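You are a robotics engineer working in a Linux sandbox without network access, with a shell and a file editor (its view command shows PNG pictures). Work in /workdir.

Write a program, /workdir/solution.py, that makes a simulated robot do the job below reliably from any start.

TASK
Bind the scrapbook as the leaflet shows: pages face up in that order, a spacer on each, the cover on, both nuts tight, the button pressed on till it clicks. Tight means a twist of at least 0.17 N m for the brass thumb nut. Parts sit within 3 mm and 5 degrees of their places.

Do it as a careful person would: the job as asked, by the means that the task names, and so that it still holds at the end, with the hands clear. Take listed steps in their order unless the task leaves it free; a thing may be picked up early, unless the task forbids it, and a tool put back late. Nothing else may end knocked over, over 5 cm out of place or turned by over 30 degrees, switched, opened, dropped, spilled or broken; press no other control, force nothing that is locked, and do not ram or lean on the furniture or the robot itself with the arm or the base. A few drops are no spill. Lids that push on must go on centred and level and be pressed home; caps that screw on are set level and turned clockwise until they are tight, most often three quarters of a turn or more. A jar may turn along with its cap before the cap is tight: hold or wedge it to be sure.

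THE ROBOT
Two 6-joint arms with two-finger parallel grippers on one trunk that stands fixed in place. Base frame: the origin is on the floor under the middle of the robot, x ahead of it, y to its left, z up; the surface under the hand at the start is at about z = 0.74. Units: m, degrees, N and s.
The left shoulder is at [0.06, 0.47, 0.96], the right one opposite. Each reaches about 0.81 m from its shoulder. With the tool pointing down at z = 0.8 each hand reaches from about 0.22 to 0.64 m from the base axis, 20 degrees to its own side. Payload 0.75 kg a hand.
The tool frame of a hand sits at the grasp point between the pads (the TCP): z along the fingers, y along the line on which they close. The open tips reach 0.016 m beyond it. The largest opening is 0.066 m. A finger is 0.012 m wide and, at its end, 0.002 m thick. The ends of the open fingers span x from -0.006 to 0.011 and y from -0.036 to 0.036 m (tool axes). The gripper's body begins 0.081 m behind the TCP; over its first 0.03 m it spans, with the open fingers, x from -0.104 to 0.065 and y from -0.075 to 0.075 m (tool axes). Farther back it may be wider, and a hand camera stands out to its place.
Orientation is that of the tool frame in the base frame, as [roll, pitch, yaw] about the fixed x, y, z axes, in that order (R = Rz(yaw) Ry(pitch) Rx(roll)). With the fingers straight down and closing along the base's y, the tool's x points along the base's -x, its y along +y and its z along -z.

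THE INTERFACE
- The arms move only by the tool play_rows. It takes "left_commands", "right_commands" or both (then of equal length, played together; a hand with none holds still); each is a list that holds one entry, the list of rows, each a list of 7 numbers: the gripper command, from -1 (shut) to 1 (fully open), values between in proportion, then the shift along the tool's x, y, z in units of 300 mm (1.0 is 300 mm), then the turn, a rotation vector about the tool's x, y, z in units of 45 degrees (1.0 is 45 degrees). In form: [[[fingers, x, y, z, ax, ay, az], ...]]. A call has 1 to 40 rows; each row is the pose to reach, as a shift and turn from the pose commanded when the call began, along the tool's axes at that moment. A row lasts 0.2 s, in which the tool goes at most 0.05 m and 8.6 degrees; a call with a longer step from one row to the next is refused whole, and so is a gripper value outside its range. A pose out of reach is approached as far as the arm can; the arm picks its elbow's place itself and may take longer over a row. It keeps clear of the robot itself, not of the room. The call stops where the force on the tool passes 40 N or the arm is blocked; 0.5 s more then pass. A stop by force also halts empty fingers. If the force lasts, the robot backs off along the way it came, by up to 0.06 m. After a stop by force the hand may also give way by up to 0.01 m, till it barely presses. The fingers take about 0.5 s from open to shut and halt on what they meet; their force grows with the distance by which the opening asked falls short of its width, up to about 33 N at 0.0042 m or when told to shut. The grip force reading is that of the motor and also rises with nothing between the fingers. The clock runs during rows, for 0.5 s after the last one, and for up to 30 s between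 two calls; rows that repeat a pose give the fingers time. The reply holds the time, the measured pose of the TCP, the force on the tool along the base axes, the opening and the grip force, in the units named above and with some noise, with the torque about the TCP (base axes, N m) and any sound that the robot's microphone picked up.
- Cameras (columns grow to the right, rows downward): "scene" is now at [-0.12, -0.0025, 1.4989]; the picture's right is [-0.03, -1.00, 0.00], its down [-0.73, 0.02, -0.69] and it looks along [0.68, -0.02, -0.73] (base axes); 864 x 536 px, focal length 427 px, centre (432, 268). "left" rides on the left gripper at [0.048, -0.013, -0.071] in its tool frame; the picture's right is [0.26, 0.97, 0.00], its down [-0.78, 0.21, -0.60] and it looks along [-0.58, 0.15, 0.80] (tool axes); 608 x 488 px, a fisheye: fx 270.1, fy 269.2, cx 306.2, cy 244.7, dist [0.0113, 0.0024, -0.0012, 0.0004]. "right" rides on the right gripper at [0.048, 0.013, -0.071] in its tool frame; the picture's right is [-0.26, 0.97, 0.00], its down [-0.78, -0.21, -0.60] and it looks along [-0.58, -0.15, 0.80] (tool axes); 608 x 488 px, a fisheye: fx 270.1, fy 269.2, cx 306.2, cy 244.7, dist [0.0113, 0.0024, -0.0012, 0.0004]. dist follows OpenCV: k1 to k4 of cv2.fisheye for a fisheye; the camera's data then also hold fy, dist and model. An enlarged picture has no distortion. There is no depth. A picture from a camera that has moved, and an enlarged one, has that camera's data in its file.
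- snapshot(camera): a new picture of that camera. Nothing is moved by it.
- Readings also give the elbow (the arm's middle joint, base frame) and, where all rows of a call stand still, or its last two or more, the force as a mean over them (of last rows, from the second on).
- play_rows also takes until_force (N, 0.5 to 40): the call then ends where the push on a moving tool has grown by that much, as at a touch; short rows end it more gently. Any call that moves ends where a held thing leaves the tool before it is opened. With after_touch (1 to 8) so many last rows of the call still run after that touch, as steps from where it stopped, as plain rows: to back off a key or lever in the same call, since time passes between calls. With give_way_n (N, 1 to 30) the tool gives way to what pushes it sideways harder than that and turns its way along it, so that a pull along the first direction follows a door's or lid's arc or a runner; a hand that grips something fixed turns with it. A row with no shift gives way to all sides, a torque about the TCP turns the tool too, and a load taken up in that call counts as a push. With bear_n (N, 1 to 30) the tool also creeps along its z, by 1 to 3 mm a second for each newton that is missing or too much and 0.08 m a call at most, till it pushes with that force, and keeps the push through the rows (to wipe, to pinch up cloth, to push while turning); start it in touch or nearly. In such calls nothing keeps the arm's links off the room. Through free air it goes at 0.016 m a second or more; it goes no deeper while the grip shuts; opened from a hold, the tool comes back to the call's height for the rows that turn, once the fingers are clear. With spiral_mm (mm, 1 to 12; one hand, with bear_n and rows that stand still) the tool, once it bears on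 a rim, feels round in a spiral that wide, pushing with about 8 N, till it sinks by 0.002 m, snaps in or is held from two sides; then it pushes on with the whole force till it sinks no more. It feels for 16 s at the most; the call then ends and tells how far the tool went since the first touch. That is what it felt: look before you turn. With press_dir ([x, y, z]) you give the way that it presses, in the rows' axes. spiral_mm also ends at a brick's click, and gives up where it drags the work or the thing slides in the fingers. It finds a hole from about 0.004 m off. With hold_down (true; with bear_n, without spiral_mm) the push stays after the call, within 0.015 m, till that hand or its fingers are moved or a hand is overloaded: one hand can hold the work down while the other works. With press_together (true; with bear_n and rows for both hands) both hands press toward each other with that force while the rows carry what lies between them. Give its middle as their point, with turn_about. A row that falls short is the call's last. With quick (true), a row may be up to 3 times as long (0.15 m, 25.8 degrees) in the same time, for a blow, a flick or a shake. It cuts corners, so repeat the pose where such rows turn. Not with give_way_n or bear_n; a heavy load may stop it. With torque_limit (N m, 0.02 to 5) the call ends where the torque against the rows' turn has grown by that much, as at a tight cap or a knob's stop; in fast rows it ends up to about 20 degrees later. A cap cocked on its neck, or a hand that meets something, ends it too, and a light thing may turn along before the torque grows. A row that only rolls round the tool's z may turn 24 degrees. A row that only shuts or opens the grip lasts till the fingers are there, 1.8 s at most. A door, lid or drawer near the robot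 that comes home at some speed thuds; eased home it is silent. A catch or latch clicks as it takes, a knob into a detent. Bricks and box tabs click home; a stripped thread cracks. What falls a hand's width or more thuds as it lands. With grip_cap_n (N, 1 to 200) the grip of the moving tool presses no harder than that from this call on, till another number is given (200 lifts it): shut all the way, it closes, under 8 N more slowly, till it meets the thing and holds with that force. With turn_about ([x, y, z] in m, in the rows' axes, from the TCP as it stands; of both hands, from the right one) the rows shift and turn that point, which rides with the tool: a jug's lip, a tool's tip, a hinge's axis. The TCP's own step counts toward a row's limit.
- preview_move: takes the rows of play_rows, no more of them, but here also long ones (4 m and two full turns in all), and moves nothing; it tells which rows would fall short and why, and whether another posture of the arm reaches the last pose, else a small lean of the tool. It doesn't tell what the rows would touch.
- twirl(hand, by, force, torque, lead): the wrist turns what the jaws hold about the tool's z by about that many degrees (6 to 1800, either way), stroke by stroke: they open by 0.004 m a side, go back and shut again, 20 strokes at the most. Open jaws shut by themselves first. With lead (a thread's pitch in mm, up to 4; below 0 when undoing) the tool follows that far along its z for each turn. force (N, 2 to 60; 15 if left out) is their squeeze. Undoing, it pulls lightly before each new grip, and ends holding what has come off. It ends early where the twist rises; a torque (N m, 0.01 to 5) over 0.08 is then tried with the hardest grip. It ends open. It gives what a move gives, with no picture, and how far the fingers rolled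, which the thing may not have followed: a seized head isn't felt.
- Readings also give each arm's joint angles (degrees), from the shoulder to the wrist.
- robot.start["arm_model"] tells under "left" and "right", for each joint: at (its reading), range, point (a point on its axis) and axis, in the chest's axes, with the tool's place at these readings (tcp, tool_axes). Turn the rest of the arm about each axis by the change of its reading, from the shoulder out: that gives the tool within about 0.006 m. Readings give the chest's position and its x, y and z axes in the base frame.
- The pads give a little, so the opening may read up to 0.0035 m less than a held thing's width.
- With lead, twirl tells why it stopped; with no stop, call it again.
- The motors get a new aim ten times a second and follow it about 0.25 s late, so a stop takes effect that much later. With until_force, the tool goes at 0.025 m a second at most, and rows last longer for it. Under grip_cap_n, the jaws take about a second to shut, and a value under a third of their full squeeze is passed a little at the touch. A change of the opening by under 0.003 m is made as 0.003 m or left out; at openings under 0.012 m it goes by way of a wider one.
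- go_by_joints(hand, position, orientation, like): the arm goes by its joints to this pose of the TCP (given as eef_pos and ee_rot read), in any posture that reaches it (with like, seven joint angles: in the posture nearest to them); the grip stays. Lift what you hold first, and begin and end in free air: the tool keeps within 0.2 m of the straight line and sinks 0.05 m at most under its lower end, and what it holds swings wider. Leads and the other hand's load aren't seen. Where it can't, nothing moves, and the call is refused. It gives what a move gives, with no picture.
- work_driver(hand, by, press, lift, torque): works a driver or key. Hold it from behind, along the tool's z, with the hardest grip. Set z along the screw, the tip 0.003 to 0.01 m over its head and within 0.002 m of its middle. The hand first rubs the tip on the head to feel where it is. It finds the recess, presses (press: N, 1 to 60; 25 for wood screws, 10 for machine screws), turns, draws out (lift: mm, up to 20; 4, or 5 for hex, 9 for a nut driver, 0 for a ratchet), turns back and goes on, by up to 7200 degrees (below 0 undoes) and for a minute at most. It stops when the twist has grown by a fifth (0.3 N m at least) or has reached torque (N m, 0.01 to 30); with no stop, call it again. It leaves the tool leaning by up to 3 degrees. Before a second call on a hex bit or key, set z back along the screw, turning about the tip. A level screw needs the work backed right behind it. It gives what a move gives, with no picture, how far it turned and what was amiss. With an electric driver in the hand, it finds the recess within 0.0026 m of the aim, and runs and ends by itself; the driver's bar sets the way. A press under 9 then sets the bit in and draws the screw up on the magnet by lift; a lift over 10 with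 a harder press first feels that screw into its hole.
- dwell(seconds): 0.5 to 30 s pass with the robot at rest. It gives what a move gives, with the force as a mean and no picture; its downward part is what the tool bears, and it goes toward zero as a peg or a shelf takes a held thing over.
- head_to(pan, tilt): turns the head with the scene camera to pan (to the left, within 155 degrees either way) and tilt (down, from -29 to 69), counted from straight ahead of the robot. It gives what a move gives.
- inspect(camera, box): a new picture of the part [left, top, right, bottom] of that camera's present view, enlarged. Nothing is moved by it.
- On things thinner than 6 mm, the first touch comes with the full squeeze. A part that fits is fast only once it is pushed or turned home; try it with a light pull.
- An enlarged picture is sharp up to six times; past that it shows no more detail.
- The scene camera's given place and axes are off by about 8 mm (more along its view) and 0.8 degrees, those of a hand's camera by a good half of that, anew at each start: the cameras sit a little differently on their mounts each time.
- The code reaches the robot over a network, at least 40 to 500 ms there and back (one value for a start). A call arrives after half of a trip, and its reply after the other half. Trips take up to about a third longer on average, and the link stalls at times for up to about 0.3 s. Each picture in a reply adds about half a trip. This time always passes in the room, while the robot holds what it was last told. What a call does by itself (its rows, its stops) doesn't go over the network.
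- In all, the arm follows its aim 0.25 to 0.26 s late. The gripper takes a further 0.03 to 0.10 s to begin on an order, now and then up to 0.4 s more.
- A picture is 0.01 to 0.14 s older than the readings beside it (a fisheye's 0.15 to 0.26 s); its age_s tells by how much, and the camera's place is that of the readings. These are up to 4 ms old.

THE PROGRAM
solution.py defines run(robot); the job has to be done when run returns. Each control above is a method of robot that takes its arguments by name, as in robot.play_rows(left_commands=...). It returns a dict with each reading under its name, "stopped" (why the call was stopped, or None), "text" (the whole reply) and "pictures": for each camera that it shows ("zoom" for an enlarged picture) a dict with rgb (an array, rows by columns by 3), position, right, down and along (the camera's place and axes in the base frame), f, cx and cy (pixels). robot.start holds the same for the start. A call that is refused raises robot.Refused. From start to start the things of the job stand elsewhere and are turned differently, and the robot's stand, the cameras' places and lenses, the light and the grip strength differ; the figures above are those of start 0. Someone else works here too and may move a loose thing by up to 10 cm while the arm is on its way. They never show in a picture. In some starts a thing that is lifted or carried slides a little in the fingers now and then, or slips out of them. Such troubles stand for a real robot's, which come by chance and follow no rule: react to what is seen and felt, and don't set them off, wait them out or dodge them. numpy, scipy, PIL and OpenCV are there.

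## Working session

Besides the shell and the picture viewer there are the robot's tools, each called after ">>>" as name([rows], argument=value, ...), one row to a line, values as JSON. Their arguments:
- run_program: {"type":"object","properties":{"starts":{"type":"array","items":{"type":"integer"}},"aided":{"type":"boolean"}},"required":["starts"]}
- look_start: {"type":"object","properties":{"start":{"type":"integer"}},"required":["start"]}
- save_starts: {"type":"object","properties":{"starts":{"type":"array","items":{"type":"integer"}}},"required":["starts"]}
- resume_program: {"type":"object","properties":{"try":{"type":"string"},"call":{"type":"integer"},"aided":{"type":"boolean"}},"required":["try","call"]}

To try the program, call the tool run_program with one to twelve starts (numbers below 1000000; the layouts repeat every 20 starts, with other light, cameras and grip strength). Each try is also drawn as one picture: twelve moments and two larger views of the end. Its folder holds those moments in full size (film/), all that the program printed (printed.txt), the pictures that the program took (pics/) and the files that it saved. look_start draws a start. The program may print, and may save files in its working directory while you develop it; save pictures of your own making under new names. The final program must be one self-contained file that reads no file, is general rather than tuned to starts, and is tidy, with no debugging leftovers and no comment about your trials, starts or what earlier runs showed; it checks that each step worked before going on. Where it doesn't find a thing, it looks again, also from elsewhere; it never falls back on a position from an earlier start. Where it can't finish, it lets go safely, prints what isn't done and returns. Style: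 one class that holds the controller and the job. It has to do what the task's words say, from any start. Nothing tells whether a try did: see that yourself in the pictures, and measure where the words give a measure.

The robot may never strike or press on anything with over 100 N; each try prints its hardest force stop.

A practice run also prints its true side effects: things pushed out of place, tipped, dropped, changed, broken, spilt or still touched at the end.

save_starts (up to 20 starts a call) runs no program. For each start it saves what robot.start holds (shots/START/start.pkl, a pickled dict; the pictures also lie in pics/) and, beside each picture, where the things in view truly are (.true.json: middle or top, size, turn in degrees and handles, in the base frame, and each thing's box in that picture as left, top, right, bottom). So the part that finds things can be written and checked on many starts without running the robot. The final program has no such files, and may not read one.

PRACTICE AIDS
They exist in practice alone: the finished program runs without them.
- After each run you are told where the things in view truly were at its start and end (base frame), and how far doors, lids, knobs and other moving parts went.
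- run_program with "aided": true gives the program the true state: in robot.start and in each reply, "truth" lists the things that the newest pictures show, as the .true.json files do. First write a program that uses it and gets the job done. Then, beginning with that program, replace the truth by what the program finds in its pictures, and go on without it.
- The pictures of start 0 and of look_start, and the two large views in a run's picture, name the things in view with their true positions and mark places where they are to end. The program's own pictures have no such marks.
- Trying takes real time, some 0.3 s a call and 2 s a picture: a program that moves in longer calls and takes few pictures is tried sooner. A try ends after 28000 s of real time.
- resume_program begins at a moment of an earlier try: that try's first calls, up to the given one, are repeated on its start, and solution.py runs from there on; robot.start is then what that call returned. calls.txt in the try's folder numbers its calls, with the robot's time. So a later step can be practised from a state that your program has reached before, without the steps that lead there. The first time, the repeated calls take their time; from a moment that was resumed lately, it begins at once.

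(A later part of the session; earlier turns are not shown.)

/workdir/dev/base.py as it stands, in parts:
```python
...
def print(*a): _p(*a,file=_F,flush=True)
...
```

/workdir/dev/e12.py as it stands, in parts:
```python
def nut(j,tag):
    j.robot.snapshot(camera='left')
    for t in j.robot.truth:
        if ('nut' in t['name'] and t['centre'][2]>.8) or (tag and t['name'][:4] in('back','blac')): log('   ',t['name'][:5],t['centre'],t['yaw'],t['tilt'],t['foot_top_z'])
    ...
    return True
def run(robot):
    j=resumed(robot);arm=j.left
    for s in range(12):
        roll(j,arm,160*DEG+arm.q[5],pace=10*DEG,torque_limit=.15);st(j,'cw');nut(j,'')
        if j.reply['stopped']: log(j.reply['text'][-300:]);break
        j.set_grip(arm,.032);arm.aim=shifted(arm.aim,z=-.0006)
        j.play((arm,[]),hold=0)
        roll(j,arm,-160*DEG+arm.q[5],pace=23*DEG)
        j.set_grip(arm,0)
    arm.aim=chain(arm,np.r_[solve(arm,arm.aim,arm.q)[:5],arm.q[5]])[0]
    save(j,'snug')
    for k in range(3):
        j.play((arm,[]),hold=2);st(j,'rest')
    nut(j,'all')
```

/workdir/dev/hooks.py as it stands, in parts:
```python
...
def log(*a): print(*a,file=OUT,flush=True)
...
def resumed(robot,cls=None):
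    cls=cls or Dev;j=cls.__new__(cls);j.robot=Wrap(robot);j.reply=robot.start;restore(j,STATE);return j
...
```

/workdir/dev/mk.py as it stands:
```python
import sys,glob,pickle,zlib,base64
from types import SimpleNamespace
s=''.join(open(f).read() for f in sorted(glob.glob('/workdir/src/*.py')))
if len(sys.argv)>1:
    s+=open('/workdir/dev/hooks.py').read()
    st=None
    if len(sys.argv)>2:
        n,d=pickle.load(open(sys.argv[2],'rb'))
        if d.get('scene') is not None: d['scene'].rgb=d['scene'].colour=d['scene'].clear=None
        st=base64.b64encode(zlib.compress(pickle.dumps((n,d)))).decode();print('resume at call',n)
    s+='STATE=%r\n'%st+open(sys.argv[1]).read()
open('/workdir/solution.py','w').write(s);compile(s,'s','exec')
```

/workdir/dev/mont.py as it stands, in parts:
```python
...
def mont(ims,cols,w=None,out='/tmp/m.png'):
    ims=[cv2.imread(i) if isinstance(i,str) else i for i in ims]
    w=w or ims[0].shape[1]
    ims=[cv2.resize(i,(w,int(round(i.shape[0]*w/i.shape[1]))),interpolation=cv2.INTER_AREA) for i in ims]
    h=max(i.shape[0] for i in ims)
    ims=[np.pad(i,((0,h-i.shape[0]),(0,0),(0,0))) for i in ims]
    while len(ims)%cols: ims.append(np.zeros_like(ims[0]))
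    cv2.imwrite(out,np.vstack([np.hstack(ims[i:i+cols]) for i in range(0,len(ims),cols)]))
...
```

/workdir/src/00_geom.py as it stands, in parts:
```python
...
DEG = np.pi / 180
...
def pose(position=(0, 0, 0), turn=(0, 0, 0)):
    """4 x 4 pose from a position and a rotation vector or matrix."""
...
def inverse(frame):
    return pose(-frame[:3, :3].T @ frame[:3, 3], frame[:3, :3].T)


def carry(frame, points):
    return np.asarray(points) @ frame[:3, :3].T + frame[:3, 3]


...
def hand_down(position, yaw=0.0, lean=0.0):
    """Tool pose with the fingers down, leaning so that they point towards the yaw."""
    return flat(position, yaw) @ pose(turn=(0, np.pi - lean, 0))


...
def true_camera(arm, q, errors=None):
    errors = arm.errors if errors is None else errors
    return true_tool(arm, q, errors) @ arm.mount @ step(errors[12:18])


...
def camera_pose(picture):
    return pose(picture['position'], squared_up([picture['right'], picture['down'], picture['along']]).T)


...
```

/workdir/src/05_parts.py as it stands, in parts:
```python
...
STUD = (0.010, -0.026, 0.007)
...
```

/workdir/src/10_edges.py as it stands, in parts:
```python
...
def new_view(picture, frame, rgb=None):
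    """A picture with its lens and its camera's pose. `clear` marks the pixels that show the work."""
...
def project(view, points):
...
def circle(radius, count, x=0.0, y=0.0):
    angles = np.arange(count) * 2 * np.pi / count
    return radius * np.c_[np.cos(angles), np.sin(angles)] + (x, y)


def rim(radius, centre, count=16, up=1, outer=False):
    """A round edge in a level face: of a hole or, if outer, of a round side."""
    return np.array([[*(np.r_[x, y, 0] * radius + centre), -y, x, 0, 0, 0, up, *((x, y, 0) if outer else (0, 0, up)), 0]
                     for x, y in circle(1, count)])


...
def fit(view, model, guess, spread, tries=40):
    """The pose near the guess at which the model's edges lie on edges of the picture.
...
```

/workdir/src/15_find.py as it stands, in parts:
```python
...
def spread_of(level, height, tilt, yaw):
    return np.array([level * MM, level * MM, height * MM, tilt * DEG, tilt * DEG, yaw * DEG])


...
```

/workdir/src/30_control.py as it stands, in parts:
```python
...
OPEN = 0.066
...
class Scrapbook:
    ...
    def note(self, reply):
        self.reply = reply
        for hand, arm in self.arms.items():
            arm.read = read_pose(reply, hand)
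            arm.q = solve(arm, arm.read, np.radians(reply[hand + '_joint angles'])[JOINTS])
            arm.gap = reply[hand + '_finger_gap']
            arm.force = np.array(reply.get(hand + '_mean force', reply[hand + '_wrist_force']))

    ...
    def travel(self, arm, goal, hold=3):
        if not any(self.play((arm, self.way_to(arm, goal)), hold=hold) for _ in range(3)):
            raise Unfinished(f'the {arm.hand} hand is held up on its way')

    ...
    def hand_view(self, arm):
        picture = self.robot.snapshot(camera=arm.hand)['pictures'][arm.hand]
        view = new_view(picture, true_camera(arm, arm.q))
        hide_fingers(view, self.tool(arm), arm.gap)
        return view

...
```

```bash
cd /workdir; tail -12 runs/027_start43/calls.txt | cut -c1-200; python3 - <<'E'
s=open('dev/e12.py').read()
s=s[:s.index('def run(')]
s+='''def run(robot):
    j=resumed(robot);arm=j.left;j.note(robot.start);c=0
    for k in range(60):
        d=8 if k<3 else 3;c+=d
        rows=[[-1,0,0,0,0,0,d/45]]*3
        j.note(j.robot.play_rows(left_commands=[rows]));r=j.reply
        log(c,'q6 %.1f'%(arm.q[5]/DEG),np.array(r['left_moment'])*1e3,arm.force,'%.1f'%(arm.gap*1e3),r['stopped'],[l for l in r['text'].split('\\n') if not l.startswith(('right','left','t:','chest','head'))])
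        if k%6==0: nut(j,'')
    nut(j,'all')
'''
open('dev/e13.py','w').write(s)
E
python3 dev/mk.py dev/e13.py runs/027_start43/snug.ckpt
```

```text
762 1207.9 s play_rows
763 1208.6 s play_rows
764 1211.2 s play_rows
765 1212.7 s play_rows
766 1214.2 s play_rows
767 1216.8 s play_rows
768 1218.9 s play_rows
769 1219.0 s snapshot
770 1220.2 s play_rows
771 1221.3 s play_rows
772 1222.5 s play_rows
773 1222.5 s snapshot
resume at call 769
```

>>> resume_program(try="027_start43", call=767, aided=true)

```text
start 43: the program ran to its end; ended at 1288 s after 71 calls; force stops 0; side effects: album nut1 is still touched; picture: runs/028_start43/film.png
truly, at the start (base frame, m): green leaf page middle [0.56, 0.38, 0.763], turned -90.0 degrees; spacer strip middle [0.41, -0.12, 0.755], turned -88.0 degrees; red heart page middle [0.56, 0.21, 0.763], turned -90.0 degrees; spacer strip middle [0.41, -0.175, 0.755], turned -93.0 degrees; blue domino page middle [0.41, 0.38, 0.763], turned -90.0 degrees; spacer strip middle [0.41, -0.23, 0.755], turned -90.0 degrees; yellow house page middle [0.56, -0.15, 0.763], turned -90.0 degrees; spacer strip middle [0.433, -0.398, 0.755], turned 15.0 degrees; pink tile page middle [0.41, 0.21, 0.763], turned -90.0 degrees; spacer strip middle [0.352, -0.375, 0.755], turned -28.0 degrees; black front cover middle [0.56, -0.32, 0.763], turned -90.0 degrees; brass thumb nut middle [0.455, -0.022, 0.757], turned -143.0 degrees; brass thumb nut middle [0.395, -0.07, 0.757], turned -102.0 degrees; orange cover button middle [0.391, 0.102, 0.756], turned 16.0 degrees; glue book project board middle [0.485, 0.03, 0.749], turned -90.0 degrees; back cover with posts middle [0.545, 0.03, 0.788], turned -90.0 degrees
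truly, at the end (base frame, m): green leaf page middle [0.502, 0.137, 0.76], turned -90.0 degrees; spacer strip middle [0.504, 0.197, 0.762], turned -90.0 degrees; red heart page middle [0.503, 0.139, 0.771], turned -90.0 degrees; spacer strip middle [0.503, 0.199, 0.773], turned -90.0 degrees; blue domino page middle [0.504, 0.138, 0.782], turned -90.0 degrees; spacer strip middle [0.503, 0.199, 0.795], turned 90.0 degrees; yellow house page middle [0.503, 0.139, 0.793], turned -90.0 degrees; spacer strip middle [0.504, 0.198, 0.806], turned 90.0 degrees; pink tile page middle [0.504, 0.138, 0.804], turned -90.0 degrees; spacer strip middle [0.503, 0.199, 0.784], turned 90.0 degrees; black front cover middle [0.504, 0.139, 0.815], turned -90.0 degrees; brass thumb nut middle [0.473, 0.198, 0.819], turned 94.0 degrees; brass thumb nut middle [0.356, 0.047, 0.757], turned -111.0 degrees; orange cover button middle [0.35, 0.211, 0.756], turned 19.0 degrees; back cover with posts middle [0.503, 0.138, 0.788], turned -90.0 degrees; glue book project board middle [0.444, 0.138, 0.749], turned -90.0 degrees
```

```bash
cd /workdir; cut -c1-200 runs/028_start43/out.txt
```

```text
8 q6 52.0 [ -70. -160.   30.] [-4.7  2.4  0.1] 22.8 None []
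    brass [0.474, 0.199, 0.82] 166.0 0 [0.813, 0.826]
16 q6 44.1 [ 90. -30.  60.] [-0.8 -0.1 -0.1] 22.8 None []
24 q6 36.0 [110. -80.  70.] [-0.1 -0.3  0.1] 22.8 None []
27 q6 33.1 [280.  60.  60.] [ 0.8 -1.   0.1] 22.8 None []
30 q6 30.3 [210. -60.  60.] [ 0.9 -0.9 -0.1] 22.8 None []
33 q6 27.1 [160. -70.  60.] [ 0.3 -0.7  0. ] 22.8 None []
36 q6 24.6 [ 180. -100.   90.] [ 0.2 -0.4  0.2] 22.8 None []
    brass [0.473, 0.199, 0.819] 138.0 0 [0.813, 0.826]
39 q6 21.6 [ 220. -100.  120.] [ 0.1 -0.7  0.2] 22.8 None []
42 q6 18.8 [ 190. -120.  110.] [ 0.2 -0.4  0.3] 22.8 None []
45 q6 15.6 [230. -80. 160.] [-0.2 -0.5  0.2] 22.8 None []
48 q6 12.7 [ 260. -100.  150.] [ 0.3 -0.9  0.2] 22.8 None []
51 q6 10.1 [ 190. -120.  180.] [ 0.4 -0.5  0.2] 22.8 None []
54 q6 6.8 [ 210. -120.  240.] [-0.2 -0.4 -0.1] 22.8 None []
    brass [0.474, 0.199, 0.819] 121.0 0 [0.813, 0.826]
57 q6 4.0 [ 200. -130.  260.] [-0.4 -0.3 -0.1] 22.8 None []
60 q6 1.2 [ 180. -160.  220.] [-0.1 -0.1  0. ] 22.8 None []
63 q6 -1.8 [280.  10. 250.] [ 3.5 -2.7  0.8] 22.8 None []
66 q6 -4.9 [240.   0. 210.] [ 3.3 -3.2  0.4] 22.8 None []
69 q6 -8.3 [280. -50. 180.] [ 3.1 -2.4  0.3] 22.8 None []
72 q6 -11.3 [ 180. -160.  180.] [ 0.1 -0.1  0.2] 22.6 None []
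    brass [0.474, 0.199, 0.819] 112.0 0 [0.813, 0.826]
75 q6 -15.4 [ 110. -230.   60.] [-0.9  0.5 -0. ] 22.4 None []
78 q6 -17.3 [260. -90. 130.] [-0.7 -0.1  0. ] 22.4 None []
81 q6 -20.0 [ 230. -170.  200.] [-0.2 -0.3 -0.1] 22.4 None []
84 q6 -22.4 [ 210. -230.  250.] [-0.6  0.1 -0.1] 22.4 None []
87 q6 -25.6 [ 110. -310.  280.] [-3.5  1.9  0.3] 22.4 None []
90 q6 -28.2 [ 130. -330.  320.] [-3.5  1.7  0.2] 22.4 None []
    brass [0.475, 0.199, 0.819] 107.0 0 [0.813, 0.826]
93 q6 -31.1 [ 110. -290.  310.] [-3.4  1.9 -0.2] 22.4 None []
96 q6 -34.0 [ 140. -340.  350.] [-2.9  1.1  0.8] 22.4 None []
99 q6 -37.3 [ 110. -340.  340.] [-3.6  2.1  1. ] 22.4 None []
102 q6 -39.9 [270.  50. 370.] [ 2.3 -2.5  4.5] 22.6 None []
105 q6 -43.4 [  30. -220.  320.] [-6.   4.   0.1] 22.6 None []
108 q6 -47.2 [  30. -180.  190.] [-2.5  1.7  2.4] 22.4 None []
    brass [0.475, 0.199, 0.819] 100.0 0 [0.813, 0.826]
111 q6 -50.8 [130.  50. 100.] [-2.1  2.   2.6] 22.2 None []
114 q6 -52.9 [140.  80. 190.] [0.2 0.6 3.4] 22.0 None []
117 q6 -56.1 [ 90.  70. 180.] [-4.2  3.4  2.1] 21.8 None []
120 q6 -58.4 [ 90. -80. 280.] [-0.3  0.3  3. ] 21.8 None []
123 q6 -61.6 [220.  30. 200.] [1.3 0.3 5.5] 21.6 None []
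126 q6 -65.3 [  70. -360.  160.] [-5.1  4.   2.2] 21.6 None []
    brass [0.475, 0.198, 0.819] 99.0 0 [0.813, 0.826]
129 q6 -69.5 [-40.  10. -50.] [-3.5  3.5  0.4] 20.6 None []
132 q6 -72.6 [110. -70. -70.] [-1.6  2.9  0.8] 20.0 None []
135 q6 -75.0 [160. -70.  60.] [0.1 1.7 0.3] 19.6 None []
138 q6 -77.9 [-150. -180.   70.] [-4.4  5.3  0. ] 19.2 None []
141 q6 -80.6 [230.  10. 120.] [-0.   1.8  0.1] 19.0 None []
144 q6 -81.9 [320.   0. 430.] [1.9 1.  0.8] 19.2 None []
    brass [0.474, 0.198, 0.819] 98.0 0 [0.813, 0.826]
147 q6 -84.9 [170.  30. 410.] [ 0.9  1.2 -0. ] 19.2 None []
150 q6 -89.6 [ 20.  90. 100.] [1.2 1.8 1.1] 14.8 None []
153 q6 -91.9 [120. 240. 140.] [3.7 0.4 1.9] 14.2 None []
156 q6 -94.3 [130. 210. 350.] [1.  1.9 0.1] 14.0 None []
  STOP 825 play_rows stopped in row 3 (left hand): the held thing left the tool; the commanded pose is now the measured one
159 q6 -99.2 [ -60. -130.    0.] [3.6 2.2 1.3] 0.0 stopped in row 3 (left hand): the held thing left the tool; the commanded pose is now the measured one ['stopped in row 3 (left hand): the held thing
162 q6 -101.9 [  30. -110.   10.] [-1.6  1.  -0.4] 0.0 None []
    brass [0.473, 0.198, 0.819] 94.0 0 [0.813, 0.826]
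165 q6 -105.0 [ 20. -90.   0.] [-1.9  1.3 -0.5] 0.0 None []
168 q6 -108.3 [ 40. -90. -20.] [-1.9  1.4 -0.5] 0.0 None []
171 q6 -111.1 [ 20. -80. -20.] [-1.6  1.  -0.5] 0.0 None []
174 q6 -114.1 [ 50. -90. -30.] [-1.9  1.1 -0.5] 0.0 None []
177 q6 -117.3 [ -80. -200.  -60.] [ 2.4 -1.1 -0.5] 0.0 None []
180 q6 -120.5 [140.  90. -20.] [ 2.1 -1.3  0.4] 0.0 None []
    brass [0.473, 0.198, 0.819] 94.0 0 [0.813, 0.826]
183 q6 -123.4 [  20. -180.  -20.] [ 0.   0.9 -0.9] 0.0 None []
186 q6 -126.2 [ 50. -20.  10.] [-0.2  0.4 -0.1] 0.0 None []
189 q6 -129.0 [ 60. -10.  10.] [ 0.3  0.4 -0.3] 0.0 None []
192 q6 -132.0 [ 30. -50.  10.] [ 0.3  0.4 -0.5] 0.0 None []
195 q6 -135.2 [ 40. -50. -40.] [-0.1  0.7 -0.3] 0.0 None []
    black [0.504, 0.139, 0.815] -90.0 0 [0.81, 0.821]
    brass [0.473, 0.198, 0.819] 94.0 0 [0.813, 0.826]
    back  [0.503, 0.138, 0.788] -90.0 0 [0.751, 0.825]
```

```bash
cd /workdir; cat > dev/e14.py <<'E'
def zoom(j,p,name,half=45):
    arm=j.left;v=j.hand_view(arm);u=project(v,np.array([p]))[0]
    pic=j.robot.inspect(camera='left',box=[int(u[0]-half),int(u[1]-half),int(u[0]+half),int(u[1]+half)])['pictures']['zoom']
    cv2.imwrite(name+'.png',pic['rgb'][...,::-1])
    f=true_camera(arm,arm.q);pickle.dump((pic,f@inverse(camera_pose(j.robot.snapshot(camera='left')['pictures']['left']))@camera_pose(pic),p),open(name+'.pkl','wb'))
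def run(robot):
    j=resumed(robot);arm=j.left;arm.opening=OPEN
    for name,at in (('nut',j.parts['nut'][0]),('button',j.parts['button'][0]),('stud',j.book@pose((STUD[0],STUD[1],j.stack)))):
        p=at[:3,3];log(name,p*1e3)
        j.travel(arm,hand_down(p+(-.05,0,.035),0,20*DEG) if name!='stud' else hand_down(p+(-.03,0,.045),0,10*DEG));zoom(j,p,name+'a')
        j.travel(arm,hand_down(p+(.045,0,.03),0,-25*DEG) if name!='stud' else hand_down(p+(0.02,0,.04),0,-10*DEG));zoom(j,p,name+'b')
E
python3 dev/mk.py dev/e14.py runs/024_start43/stack.ckpt
```

```text
resume at call 656
```

>>> resume_program(try="024_start43", call=656)

```text
start 43: the program crashed; ended at 1056 s after 7 calls; force stops 0; side effects: none; picture: runs/029_start43/film.png
truly, at the start (base frame, m): green leaf page middle [0.56, 0.38, 0.763], turned -90.0 degrees; spacer strip middle [0.41, -0.12, 0.755], turned -88.0 degrees; red heart page middle [0.56, 0.21, 0.763], turned -90.0 degrees; spacer strip middle [0.41, -0.175, 0.755], turned -93.0 degrees; blue domino page middle [0.41, 0.38, 0.763], turned -90.0 degrees; spacer strip middle [0.41, -0.23, 0.755], turned -90.0 degrees; yellow house page middle [0.56, -0.15, 0.763], turned -90.0 degrees; spacer strip middle [0.433, -0.398, 0.755], turned 15.0 degrees; pink tile page middle [0.41, 0.21, 0.763], turned -90.0 degrees; spacer strip middle [0.352, -0.375, 0.755], turned -28.0 degrees; black front cover middle [0.56, -0.32, 0.763], turned -90.0 degrees; brass thumb nut middle [0.455, -0.022, 0.757], turned -143.0 degrees; brass thumb nut middle [0.395, -0.07, 0.757], turned -102.0 degrees; orange cover button middle [0.391, 0.102, 0.756], turned 16.0 degrees; glue book project board middle [0.485, 0.03, 0.749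], turned -90.0 degrees; back cover with posts middle [0.545, 0.03, 0.788], turned -90.0 degrees
truly, at the end (base frame, m): green leaf page middle [0.502, 0.138, 0.76], turned -90.0 degrees; spacer strip middle [0.503, 0.198, 0.762], turned -90.0 degrees; red heart page middle [0.503, 0.139, 0.771], turned -90.0 degrees; spacer strip middle [0.503, 0.199, 0.773], turned -90.0 degrees; blue domino page middle [0.504, 0.138, 0.782], turned -90.0 degrees; spacer strip middle [0.502, 0.199, 0.794], turned 90.0 degrees; yellow house page middle [0.502, 0.139, 0.792], turned -90.0 degrees; pink tile page middle [0.503, 0.139, 0.803], turned -90.0 degrees; black front cover middle [0.502, 0.139, 0.814], turned -90.0 degrees; brass thumb nut middle [0.415, 0.081, 0.757], turned -143.0 degrees; brass thumb nut middle [0.356, 0.047, 0.757], turned -111.0 degrees; orange cover button middle [0.35, 0.211, 0.756], turned 19.0 degrees; glue book project board middle [0.444, 0.138, 0.749], turned -90.0 degrees; back cover with posts middle [0.503, 0.138, 0.788], turned -90.0 degrees
Traceback (most recent call last):
  File "solution.py", line 1369, in run
    j.travel(arm,hand_down(p+(.045,0,.03),0,-25*DEG) if name!='stud' else hand_down(p+(0.02,0,.04),0,-10*DEG));zoom(j,p,name+'b')
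    ~~~~~~~~^^^^^^^^^^^^^^^^^^^^^^^^^^^^^^^^^^^^^^^^^^^^^^^^^^^^^^^^^^^^^^^^^^^^^^^^^^^^^^^^^^^^^^^^^^^^^^^^^^
  File "solution.py", line 917, in travel
    raise Unfinished(f'the {arm.hand} hand is held up on its way')
RuntimeError: the left hand is held up on its way
```

```bash
cd /workdir; cut -c1-200 runs/029_start43/out.txt; cat dev/mont.py; rm -f /tmp/m.png; cd runs/029_start43; python3 ../../dev/mont.py 3 450 nuta.png buttona.png studa.png nutb.png buttonb.png studb.png
```

```text
nut [402.3  80.5 763.9]
661   behind 2.6, -0.3, 88.6, 3.8] right_elbow: [0.016, -0.471, 1.2631] left joints allow a turn about the tool's z of: [220.0, -130.0] chest position: [-0.0, 0.0, 0.9601] chest axes: [[1.0, 0.0, 0.0]
662   behind 2.6, -0.3, 88.6, 3.8] right_elbow: [0.016, -0.471, 1.2631] left joints allow a turn about the tool's z of: [220.0, -130.0] chest position: [-0.0, 0.0, 0.9601] chest axes: [[1.0, 0.0, 0.0]
663   behind 2.6, -0.3, 88.6, 3.8] right_elbow: [0.016, -0.471, 1.2631] left joints allow a turn about the tool's z of: [220.0, -130.0] chest position: [-0.0, 0.0, 0.9601] chest axes: [[1.0, 0.0, 0.0]
import sys,cv2,numpy as np
def mont(ims,cols,w=None,out='/tmp/m.png'):
    ims=[cv2.imread(i) if isinstance(i,str) else i for i in ims]
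    w=w or ims[0].shape[1]
    ims=[cv2.resize(i,(w,int(round(i.shape[0]*w/i.shape[1]))),interpolation=cv2.INTER_AREA) for i in ims]
    h=max(i.shape[0] for i in ims)
    ims=[np.pad(i,((0,h-i.shape[0]),(0,0),(0,0))) for i in ims]
    while len(ims)%cols: ims.append(np.zeros_like(ims[0]))
    cv2.imwrite(out,np.vstack([np.hstack(ims[i:i+cols]) for i in range(0,len(ims),cols)]))
if __name__=='__main__':
    mont(sys.argv[3:],int(sys.argv[1]),int(sys.argv[2]))[ WARN:0@0.014] global loadsave.cpp:275 findDecoder imread_('buttona.png'): can't open/read file: check file path/integrity
[ WARN:0@0.014] global loadsave.cpp:275 findDecoder imread_('studa.png'): can't open/read file: check file path/integrity
[ WARN:0@0.014] global loadsave.cpp:275 findDecoder imread_('nutb.png'): can't open/read file: check file path/integrity
[ WARN:0@0.014] global loadsave.cpp:275 findDecoder imread_('buttonb.png'): can't open/read file: check file path/integrity
[ WARN:0@0.014] global loadsave.cpp:275 findDecoder imread_('studb.png'): can't open/read file: check file path/integrity
Traceback (most recent call last):
  File "/workdir/runs/029_start43/../../dev/mont.py", line 11, in <module>
    mont(sys.argv[3:],int(sys.argv[1]),int(sys.argv[2]))
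    ~~~~^^^^^^^^^^^^^^^^^^^^^^^^^^^^^^^^^^^^^^^^^^^^^^^^
  File "/workdir/runs/029_start43/../../dev/mont.py", line 5, in mont
    ims=[cv2.resize(i,(w,int(round(i.shape[0]*w/i.shape[1]))),interpolation=cv2.INTER_AREA) for i in ims]
                                   ^^^^^^^
AttributeError: 'NoneType' object has no attribute 'shape'
```

View /tmp/m.png

```text
The path /tmp/m.png does not exist. Please provide a valid path.
```

```bash
cd /workdir; python3 - <<'E'
s=open('dev/e14.py').read()
s=s.replace("hand_down(p+(.045,0,.03),0,-25*DEG) if name!='stud' else hand_down(p+(0.02,0,.04),0,-10*DEG)","hand_down(p+(.0,0,.035),0,0)")
open('dev/e14.py','w').write(s)
E
python3 dev/mk.py dev/e14.py runs/024_start43/stack.ckpt
```

```text
resume at call 656
```

>>> resume_program(try="024_start43", call=656)

```text
start 43: the program ran to its end; ended at 1070 s after 24 calls; force stops 0; side effects: none; picture: runs/030_start43/film.png
truly, at the start (base frame, m): green leaf page middle [0.56, 0.38, 0.763], turned -90.0 degrees; spacer strip middle [0.41, -0.12, 0.755], turned -88.0 degrees; red heart page middle [0.56, 0.21, 0.763], turned -90.0 degrees; spacer strip middle [0.41, -0.175, 0.755], turned -93.0 degrees; blue domino page middle [0.41, 0.38, 0.763], turned -90.0 degrees; spacer strip middle [0.41, -0.23, 0.755], turned -90.0 degrees; yellow house page middle [0.56, -0.15, 0.763], turned -90.0 degrees; spacer strip middle [0.433, -0.398, 0.755], turned 15.0 degrees; pink tile page middle [0.41, 0.21, 0.763], turned -90.0 degrees; spacer strip middle [0.352, -0.375, 0.755], turned -28.0 degrees; black front cover middle [0.56, -0.32, 0.763], turned -90.0 degrees; brass thumb nut middle [0.455, -0.022, 0.757], turned -143.0 degrees; brass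 thumb nut middle [0.395, -0.07, 0.757], turned -102.0 degrees; orange cover button middle [0.391, 0.102, 0.756], turned 16.0 degrees; glue book project board middle [0.485, 0.03, 0.749], turned -90.0 degrees; back cover with posts middle [0.545, 0.03, 0.788], turned -90.0 degrees
truly, at the end (base frame, m): green leaf page middle [0.502, 0.138, 0.76], turned -90.0 degrees; spacer strip middle [0.503, 0.198, 0.762], turned -90.0 degrees; red heart page middle [0.503, 0.139, 0.771], turned -90.0 degrees; spacer strip middle [0.503, 0.199, 0.773], turned -90.0 degrees; blue domino page middle [0.504, 0.138, 0.782], turned -90.0 degrees; spacer strip middle [0.502, 0.199, 0.794], turned 90.0 degrees; yellow house page middle [0.502, 0.139, 0.792], turned -90.0 degrees; spacer strip middle [0.503, 0.199, 0.805], turned 90.0 degrees; pink tile page middle [0.503, 0.139, 0.803], turned -90.0 degrees; spacer strip middle [0.502, 0.199, 0.783], turned 90.0 degrees; black front cover middle [0.502, 0.139, 0.814], turned -90.0 degrees; brass thumb nut middle [0.415, 0.081, 0.757], turned -143.0 degrees; brass thumb nut middle [0.356, 0.047, 0.757], turned -111.0 degrees; orange cover button middle [0.35, 0.211, 0.756], turned 19.0 degrees; back cover with posts middle [0.503, 0.138, 0.788], turned -90.0 degrees; glue book project board middle [0.444, 0.138, 0.749], turned -90.0 degrees
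```

```bash
cd /workdir; cut -c1-200 runs/030_start43/out.txt; rm -f /tmp/m.png; cd runs/030_start43; python3 ../../dev/mont.py 3 450 nuta.png buttona.png studa.png nutb.png buttonb.png studb.png
```

```text
nut [402.3  80.5 763.9]
button [336.2 210.8 760.9]
stud [464.3 128.8 811.8]
```

View /tmp/m.png

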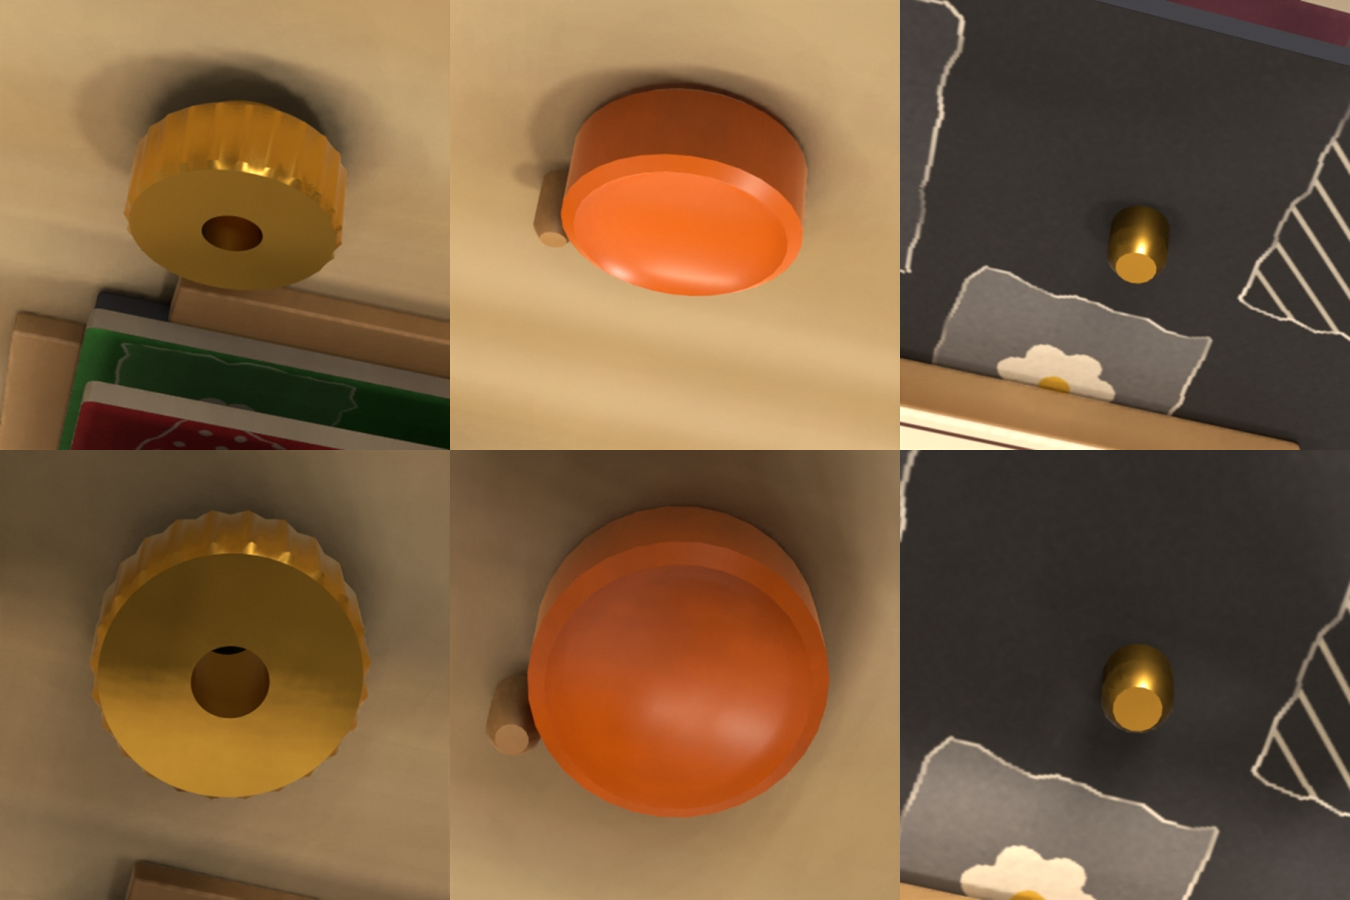

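```bash
cd /workdir; cat > dev/v8.py <<'E'
exec(open('dev/lib.py').read())
import pickle
R='runs/030_start43/'
def load(n):
    pic,f,p=pickle.load(open(R+n+'.pkl','rb'));return new_view(pic,f),p
def ring(r,z,n=60): return np.c_[circle(r,n),np.full(n,z)]
ims=[]
for kind,top,rings,base in (('nut',.764,[(.0033,0),(.0112,0),(.012,-.001),(.012,-.010),(.007,-.013)],rim(.0033,(0,0,0),30)),
     ('button',.761,[(.0118,0),(.013,-.0012),(.013,-.010)],np.vstack([rim(.0118,(0,0,0),30),rim(.013,(0,0,-.0012),40,outer=True)])),
     ('stud',.8185,[(.002,0),(.003,-.002),(.003,-.007)],rim(.002,(0,0,0),30))):
  for ab in 'ab':
    v,p=load(kind+ab);at=pose((*p[:2],top))
    m=base if kind!='nut' else np.vstack([base,rim(.0112,(0,0,0),40)])
    f=fit(v,m,at,spread_of(2,.3,.01,0),200);print(kind,ab,f.at[:3,3]*1e3,f.share)
    im=np.ascontiguousarray(v.rgb[...,::-1].astype(np.uint8))
    for r,z in rings:
        for u in project(v,carry(f.at,ring(r,z))): cv2.circle(im,tuple(np.rint(u*16).astype(int).tolist()),14,(255,255,0),-1,cv2.LINE_AA,4)
    ims.append(im)
mont([ims[i] for i in (0,2,4,1,3,5)],3,500)
E
rm -f /tmp/m.png; python3 dev/v8.py
```

```text
nut a [400.73  80.46 765.21] 0.9285714285714286
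nut b [401.24  80.36 765.12] 0.9857142857142858
button a [336.04 210.84 762.12] 0.6571428571428571
button b [336.12 210.85 762.2 ] 0.5571428571428572
stud a [462.58 129.   818.43] 1.0
stud b [462.69 128.29 818.48] 0.23333333333333334
```

View /tmp/m.png

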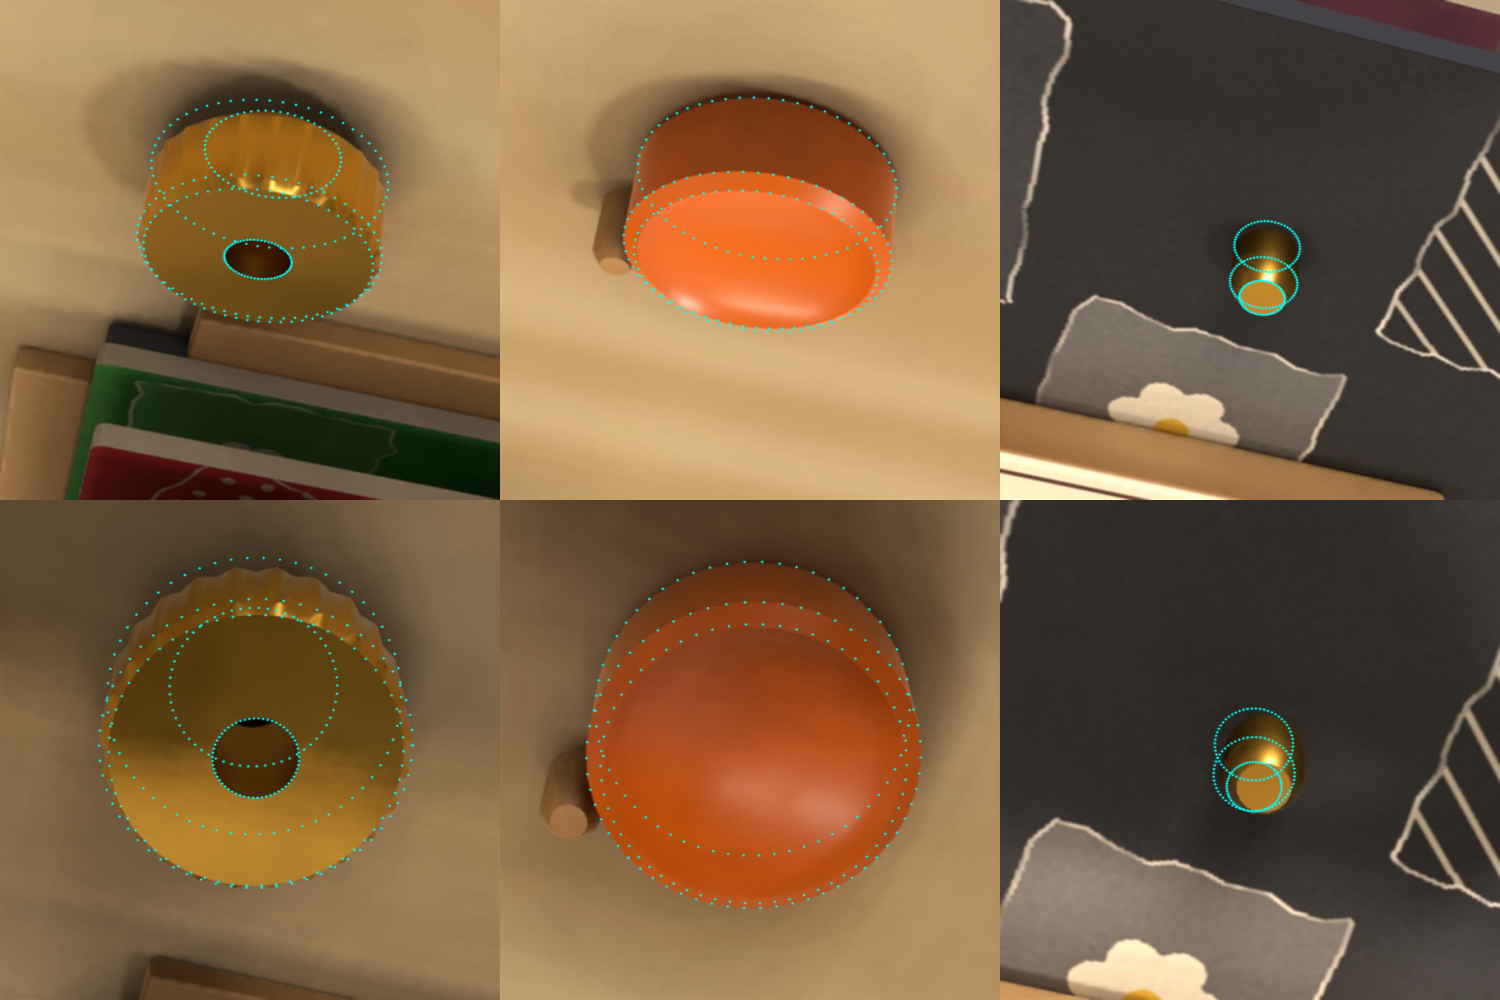

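```bash
cd /workdir; python3 - <<'E'
import json
for s in range(20):
    T=json.load(open(f'shots/{s}/pics/000_scene.true.json'))['things']
    b=[t for t in T if 'board' in t['name']][0]['centre']
    o=[]
    for t in T:
        n=t['name'];c=t['centre']
        odd=t['tilt']>1 or ('nut' in n and t['foot_top_z'][0]!=.751) or ('button' in n and t['foot_top_z'][0]!=.751) or ('spacer' in n and t['foot_top_z']!=[.751,.759])
        if odd: o.append('%s (%.0f,%.0f) yaw %.0f tilt %d z%s'%(n.split()[-1] if 'sp' not in n else 'spacer',(c[0]-b[0])*1e3,(c[1]-b[1])*1e3,t['yaw'],t['tilt'],t['foot_top_z']))
    print(s,len(T),' '.join('%s(%.0f,%.0f)'%(t['name'].split()[-1][0],(t['centre'][0]-b[0])*1e3,(t['centre'][1]-b[1])*1e3) for t in T if t['name'].split()[-1] in('nut','button','strip')),'|',*o)
E
sed -n 120,236p src/15_find.py
```

```text
0 16 s(-110,-43) s(-75,-205) s(-163,-231) s(-75,-315) s(-95,-417) n(-35,-66) n(-42,72) b(-63,-109) | spacer (-163,-231) yaw 2 tilt 90 z[0.74, 0.76]
1 16 s(-141,-54) s(-75,-205) s(-75,-260) s(-75,-315) s(-100,-428) n(-91,33) n(-33,23) b(-31,-101) |
2 16 s(-102,-57) s(-75,-205) s(-112,-249) s(-75,-315) s(-48,-397) n(-38,-40) n(-58,53) b(-22,3) |
3 16 s(-75,-150) s(-75,-205) s(-75,-260) s(-52,-428) s(-133,-405) n(-30,-52) n(-90,-100) b(-94,72) |
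4 16 s(-107,-116) s(-121,70) s(-44,-257) s(-75,-315) s(-57,-418) n(-32,80) n(-55,-53) b(-29,1) |
5 16 s(-160,78) s(-175,-98) s(-80,-111) s(-95,-420) s(-95,-310) n(-46,-6) n(-88,28) b(-38,58) | spacer (-160,78) yaw 0 tilt 36 z[0.74, 0.758] spacer (-175,-98) yaw -2 tilt 180 z[0.74, 0.748]
6 16 s(-145,-164) s(-46,-111) s(-75,-260) s(-75,-315) s(-75,-370) n(-73,39) n(-80,-17) b(-85,-60) |
7 16 s(-21,-124) s(-137,-185) s(-75,-260) s(-75,-315) s(-92,-427) n(-41,74) n(-37,-21) b(-84,61) | button (-84,61) yaw 146 tilt 0 z[0.752, 0.762]
8 16 s(-75,-150) s(-75,-205) s(-75,-260) s(-56,-425) s(-45,-323) n(-33,-16) n(-18,-62) b(-95,-36) |
9 16 s(-117,-148) s(-75,-205) s(-133,-262) s(-108,-352) s(-37,-382) n(-51,-61) n(-21,80) b(-39,10) |
10 16 s(-138,-148) s(-75,-205) s(-75,-260) s(-132,-325) s(-117,-378) n(-19,-49) n(-19,-92) b(-57,51) |
11 16 s(-46,-150) s(-75,-205) s(-75,-260) s(-75,-315) s(-126,-420) n(-31,32) n(-60,79) b(-47,-38) |
12 16 s(-119,-157) s(-75,-205) s(-117,-74) s(-75,-315) s(-43,-376) n(-57,57) n(-85,0) b(-32,-83) |
13 16 s(-147,-131) s(-23,-222) s(-129,-268) s(-75,-315) s(-46,-426) n(-59,77) n(-84,-48) b(-82,-108) |
14 16 s(-121,65) s(-39,-239) s(-141,-425) s(-75,-315) s(-75,-370) n(-65,-44) n(-82,-102) b(-22,-80) |
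15 16 s(-130,-118) s(-75,-205) s(-161,-352) s(-93,-285) s(-75,-370) n(-62,52) n(-43,3) b(-51,-82) | spacer (-161,-352) yaw 179 tilt 34 z[0.74, 0.758]
16 16 s(-75,-150) s(-136,-215) s(-114,-264) s(-75,-315) s(-44,-410) n(-66,-52) n(-28,80) b(-67,-107) |
17 16 s(-151,-12) s(-75,-205) s(-99,-144) s(-75,-315) s(-54,-391) n(-85,60) n(-37,-67) b(-26,25) | spacer (-151,-12) yaw -32 tilt 19 z[0.74, 0.77]
18 16 s(-176,-42) s(-75,-205) s(-75,-260) s(-99,-305) s(-103,-377) n(-41,37) n(-85,0) b(-27,-38) | spacer (-176,-42) yaw -2 tilt 180 z[0.74, 0.748]
19 16 s(-126,-106) s(-75,-205) s(-75,-260) s(-75,-315) s(-75,-370) n(-38,-79) n(-39,55) b(-42,-15) |
    found = best_fit(view, MODELS['board'], lifted, spread_of(4, 5, 0.5, 0.3))
    return found.at if found.share > 0.6 else None


def colour_at(view, points):
    return np.median(sample(view.rgb, project(view, points)[:, None])[:, 0], axis=0)


def grid(length, width, x=0.0, count=12):
    return np.array([(x + u * length, v * width, 0) for u in np.linspace(-0.5, 0.5, count)
                     for v in np.linspace(-0.5, 0.5, count)])


def balanced(view, board, cast=1.0):
    """The view with exposure and colour cast evened out, going by the board's bare wood."""
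    bare = np.vstack([grid(0.02, 0.8, -0.005), grid(0.12, 0.16, -0.08)])
    gain = WOOD * cast / colour_at(view, carry(board, bare))
    return Record(**vars(view) | {'rgb': np.minimum(view.rgb * gain, 255).astype(np.float32)})


def sheet_named(colour):
    """The sheet whose paper is nearest to that colour."""
    def shade(rgb):
        return np.r_[np.array(rgb) / np.max(rgb), 0.5 * np.log(np.max(rgb))]
    return min(SHEETS, key=lambda name: np.linalg.norm(shade(colour) - shade(PAPER[name])))


def find_sheets(view, plan):
    height = BOARD_TOP + RISER + SHEET[2]
    fits = [fit(view, MODELS[name], flat((*patch.middle, height), patch.yaw + half), spread_of(4, 2, 1.5, 3))
            for name in SHEETS for patch in tinted_patches(plan, name, 7000, 20000, 3, 6) for half in (0, np.pi)]
    found = {name: [] for name in SHEETS}
    for at in distinct(fits, 0.55, apart=0.05):
        found[sheet_named(colour_at(view, carry(at, grid(0.105, 0.09, 0.012))))].append(at)
    return found


def holes_in(plan):
    """Middles of the small round spots of a plan that are much darker than what lies round them."""
    bright = cv2.GaussianBlur(plan.max(axis=2), (0, 0), 0.8)
    around = cv2.morphologyEx(bright, cv2.MORPH_CLOSE, disc(7))
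    found = []
    for darkness in (0.3, 0.45, 0.6):
        for patch in patches(bright < darkness * around, 8, 110):
            if patch.elongation < 2.2 and all(np.linalg.norm(patch.middle - other) > 0.004 for other in found):
                found.append(patch.middle)
    return found


def tint_share(view, points, name):
    return tinted(sample(view.rgb, project(view, points)[:, None]), TINTS[name]).mean()


def moved_to_height(view, point, height):
    """The point at that height on the line of sight through the given one."""
    eye = view.frame[:3, 3]
    return eye + (point - eye) * (height - eye[2]) / (point[2] - eye[2])


def over(frame, size, point, margin=0.0):
    """Whether the point lies over or under the oblong of that size, widened by the margin."""
    return (np.abs(carry(inverse(frame), point)[..., :2]) < np.array(size[:2]) / 2 + margin).all(axis=-1)


def spacer_between(view, holes, height, rise, roll):
    """The spacer whose holes are seen there, if they are about that high, one by rise above the other; else None."""
    one, other = (moved_to_height(view, hole, height + up * rise / 2) for hole, up in zip(holes, (1, -1)))
    span = one - other
    face = flat((one + other) / 2, np.arctan2(span[1], span[0])) @ pose(turn=(0, -rise / 0.06, 0)) @ pose(turn=(roll, 0, 0))
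    if abs(np.linalg.norm(span) - 2 * HOLE_OFFSET) > 0.005 or face[:3, 2] @ (view.frame[:3, 3] - face[:3, 3]) < 0.2:
        return None
    return face @ pose((0, 0, -SPACER[2] / 2))


def find_spacers(view, holes, board):
    """The spacers, found by their pairs of holes: flat, tipped over the board's edge, rolled or on edge."""
    fits = []
    for pair in [(one, other) for index, one in enumerate(holes) for other in holes[:index]]:
        strip = pair[0] + np.linspace(0.15, 0.85, 15)[:, None] * (pair[1] - pair[0])
        if abs(np.linalg.norm(pair[0] - pair[1]) - 2 * HOLE_OFFSET) > 0.016 or tint_share(view, strip, 'spacer') < 0.7:
            continue
        level = (BOARD_TOP if over(board, BOARD, strip[7]) else TABLE_TOP) + SPACER[2]
        ways = [(level, 0, 0, spread_of(1.5, 0.3, 1, 2))]
        ways += [(BOARD_TOP + 0.006, rise, 0, spread_of(2, 2, 4, 2)) for rise in (-0.01, 0.01)]
        ways += [(BOARD_TOP + 0.002, 0, roll * DEG, spread_of(2, 2, 8, 2)) for roll in (0, 35, -35, 90, -90)]
        found = Record(share=0.0)
        for height, rise, roll, spread in ways:
            guess = spacer_between(view, pair, height, rise, roll)
            if guess is not None and found.share < 0.9:
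                other = fit(view, MODELS['spacer'], guess, spread)
                found = other if other.share > found.share + 0.04 else found
        if found.share > 0 and fit(view, SPACER_HOLES, found.at, spread_of(0.3, 0.3, 0.1, 0.1)).share > 0.5:
            fits.append(found)
    return distinct(fits, 0.6)


def find_round(view, plan, holes, name):
    """The nuts, which must show a hole, or the button."""
    height = (NUT if name == 'nut' else BUTTON)[1]
    fits = []
    for patch in tinted_patches(plan, name, 300, 1200, 1, 4):
        middle = np.r_[patch.middle, PLAN_HEIGHT]
        if patch.elongation < 1.7 and (name == 'button' or any(np.linalg.norm(middle - hole) < 0.01 for hole in holes)):
            guess = pose(moved_to_height(view, middle, BOARD_TOP + height / 2) + (0, 0, height / 2))
            fits.append(fit(view, MODELS[name], guess, spread_of(3, 0.5, 1, 0)))
    return distinct(fits, 0.55)


def find_parts(view, board):
    """For each kind of part, the poses of those that lie about."""
    plan = plan_of(view, PLAN_HEIGHT)
    parts = find_sheets(view, plan)
    holes = [np.r_[hole, PLAN_HEIGHT] for hole in holes_in(plan)]
    holes = [hole for hole in holes if not any(over(at, SHEET, hole) for name in SHEETS for at in parts[name])]
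    parts |= {name: find_round(view, plan, holes, name) for name in ('nut', 'button')}
    holes = [hole for hole in holes if not any(over(at, (NUT[0], NUT[0]), hole) for at in parts['nut'])]
    return parts | {'spacer': find_spacers(view, holes, board)}
```

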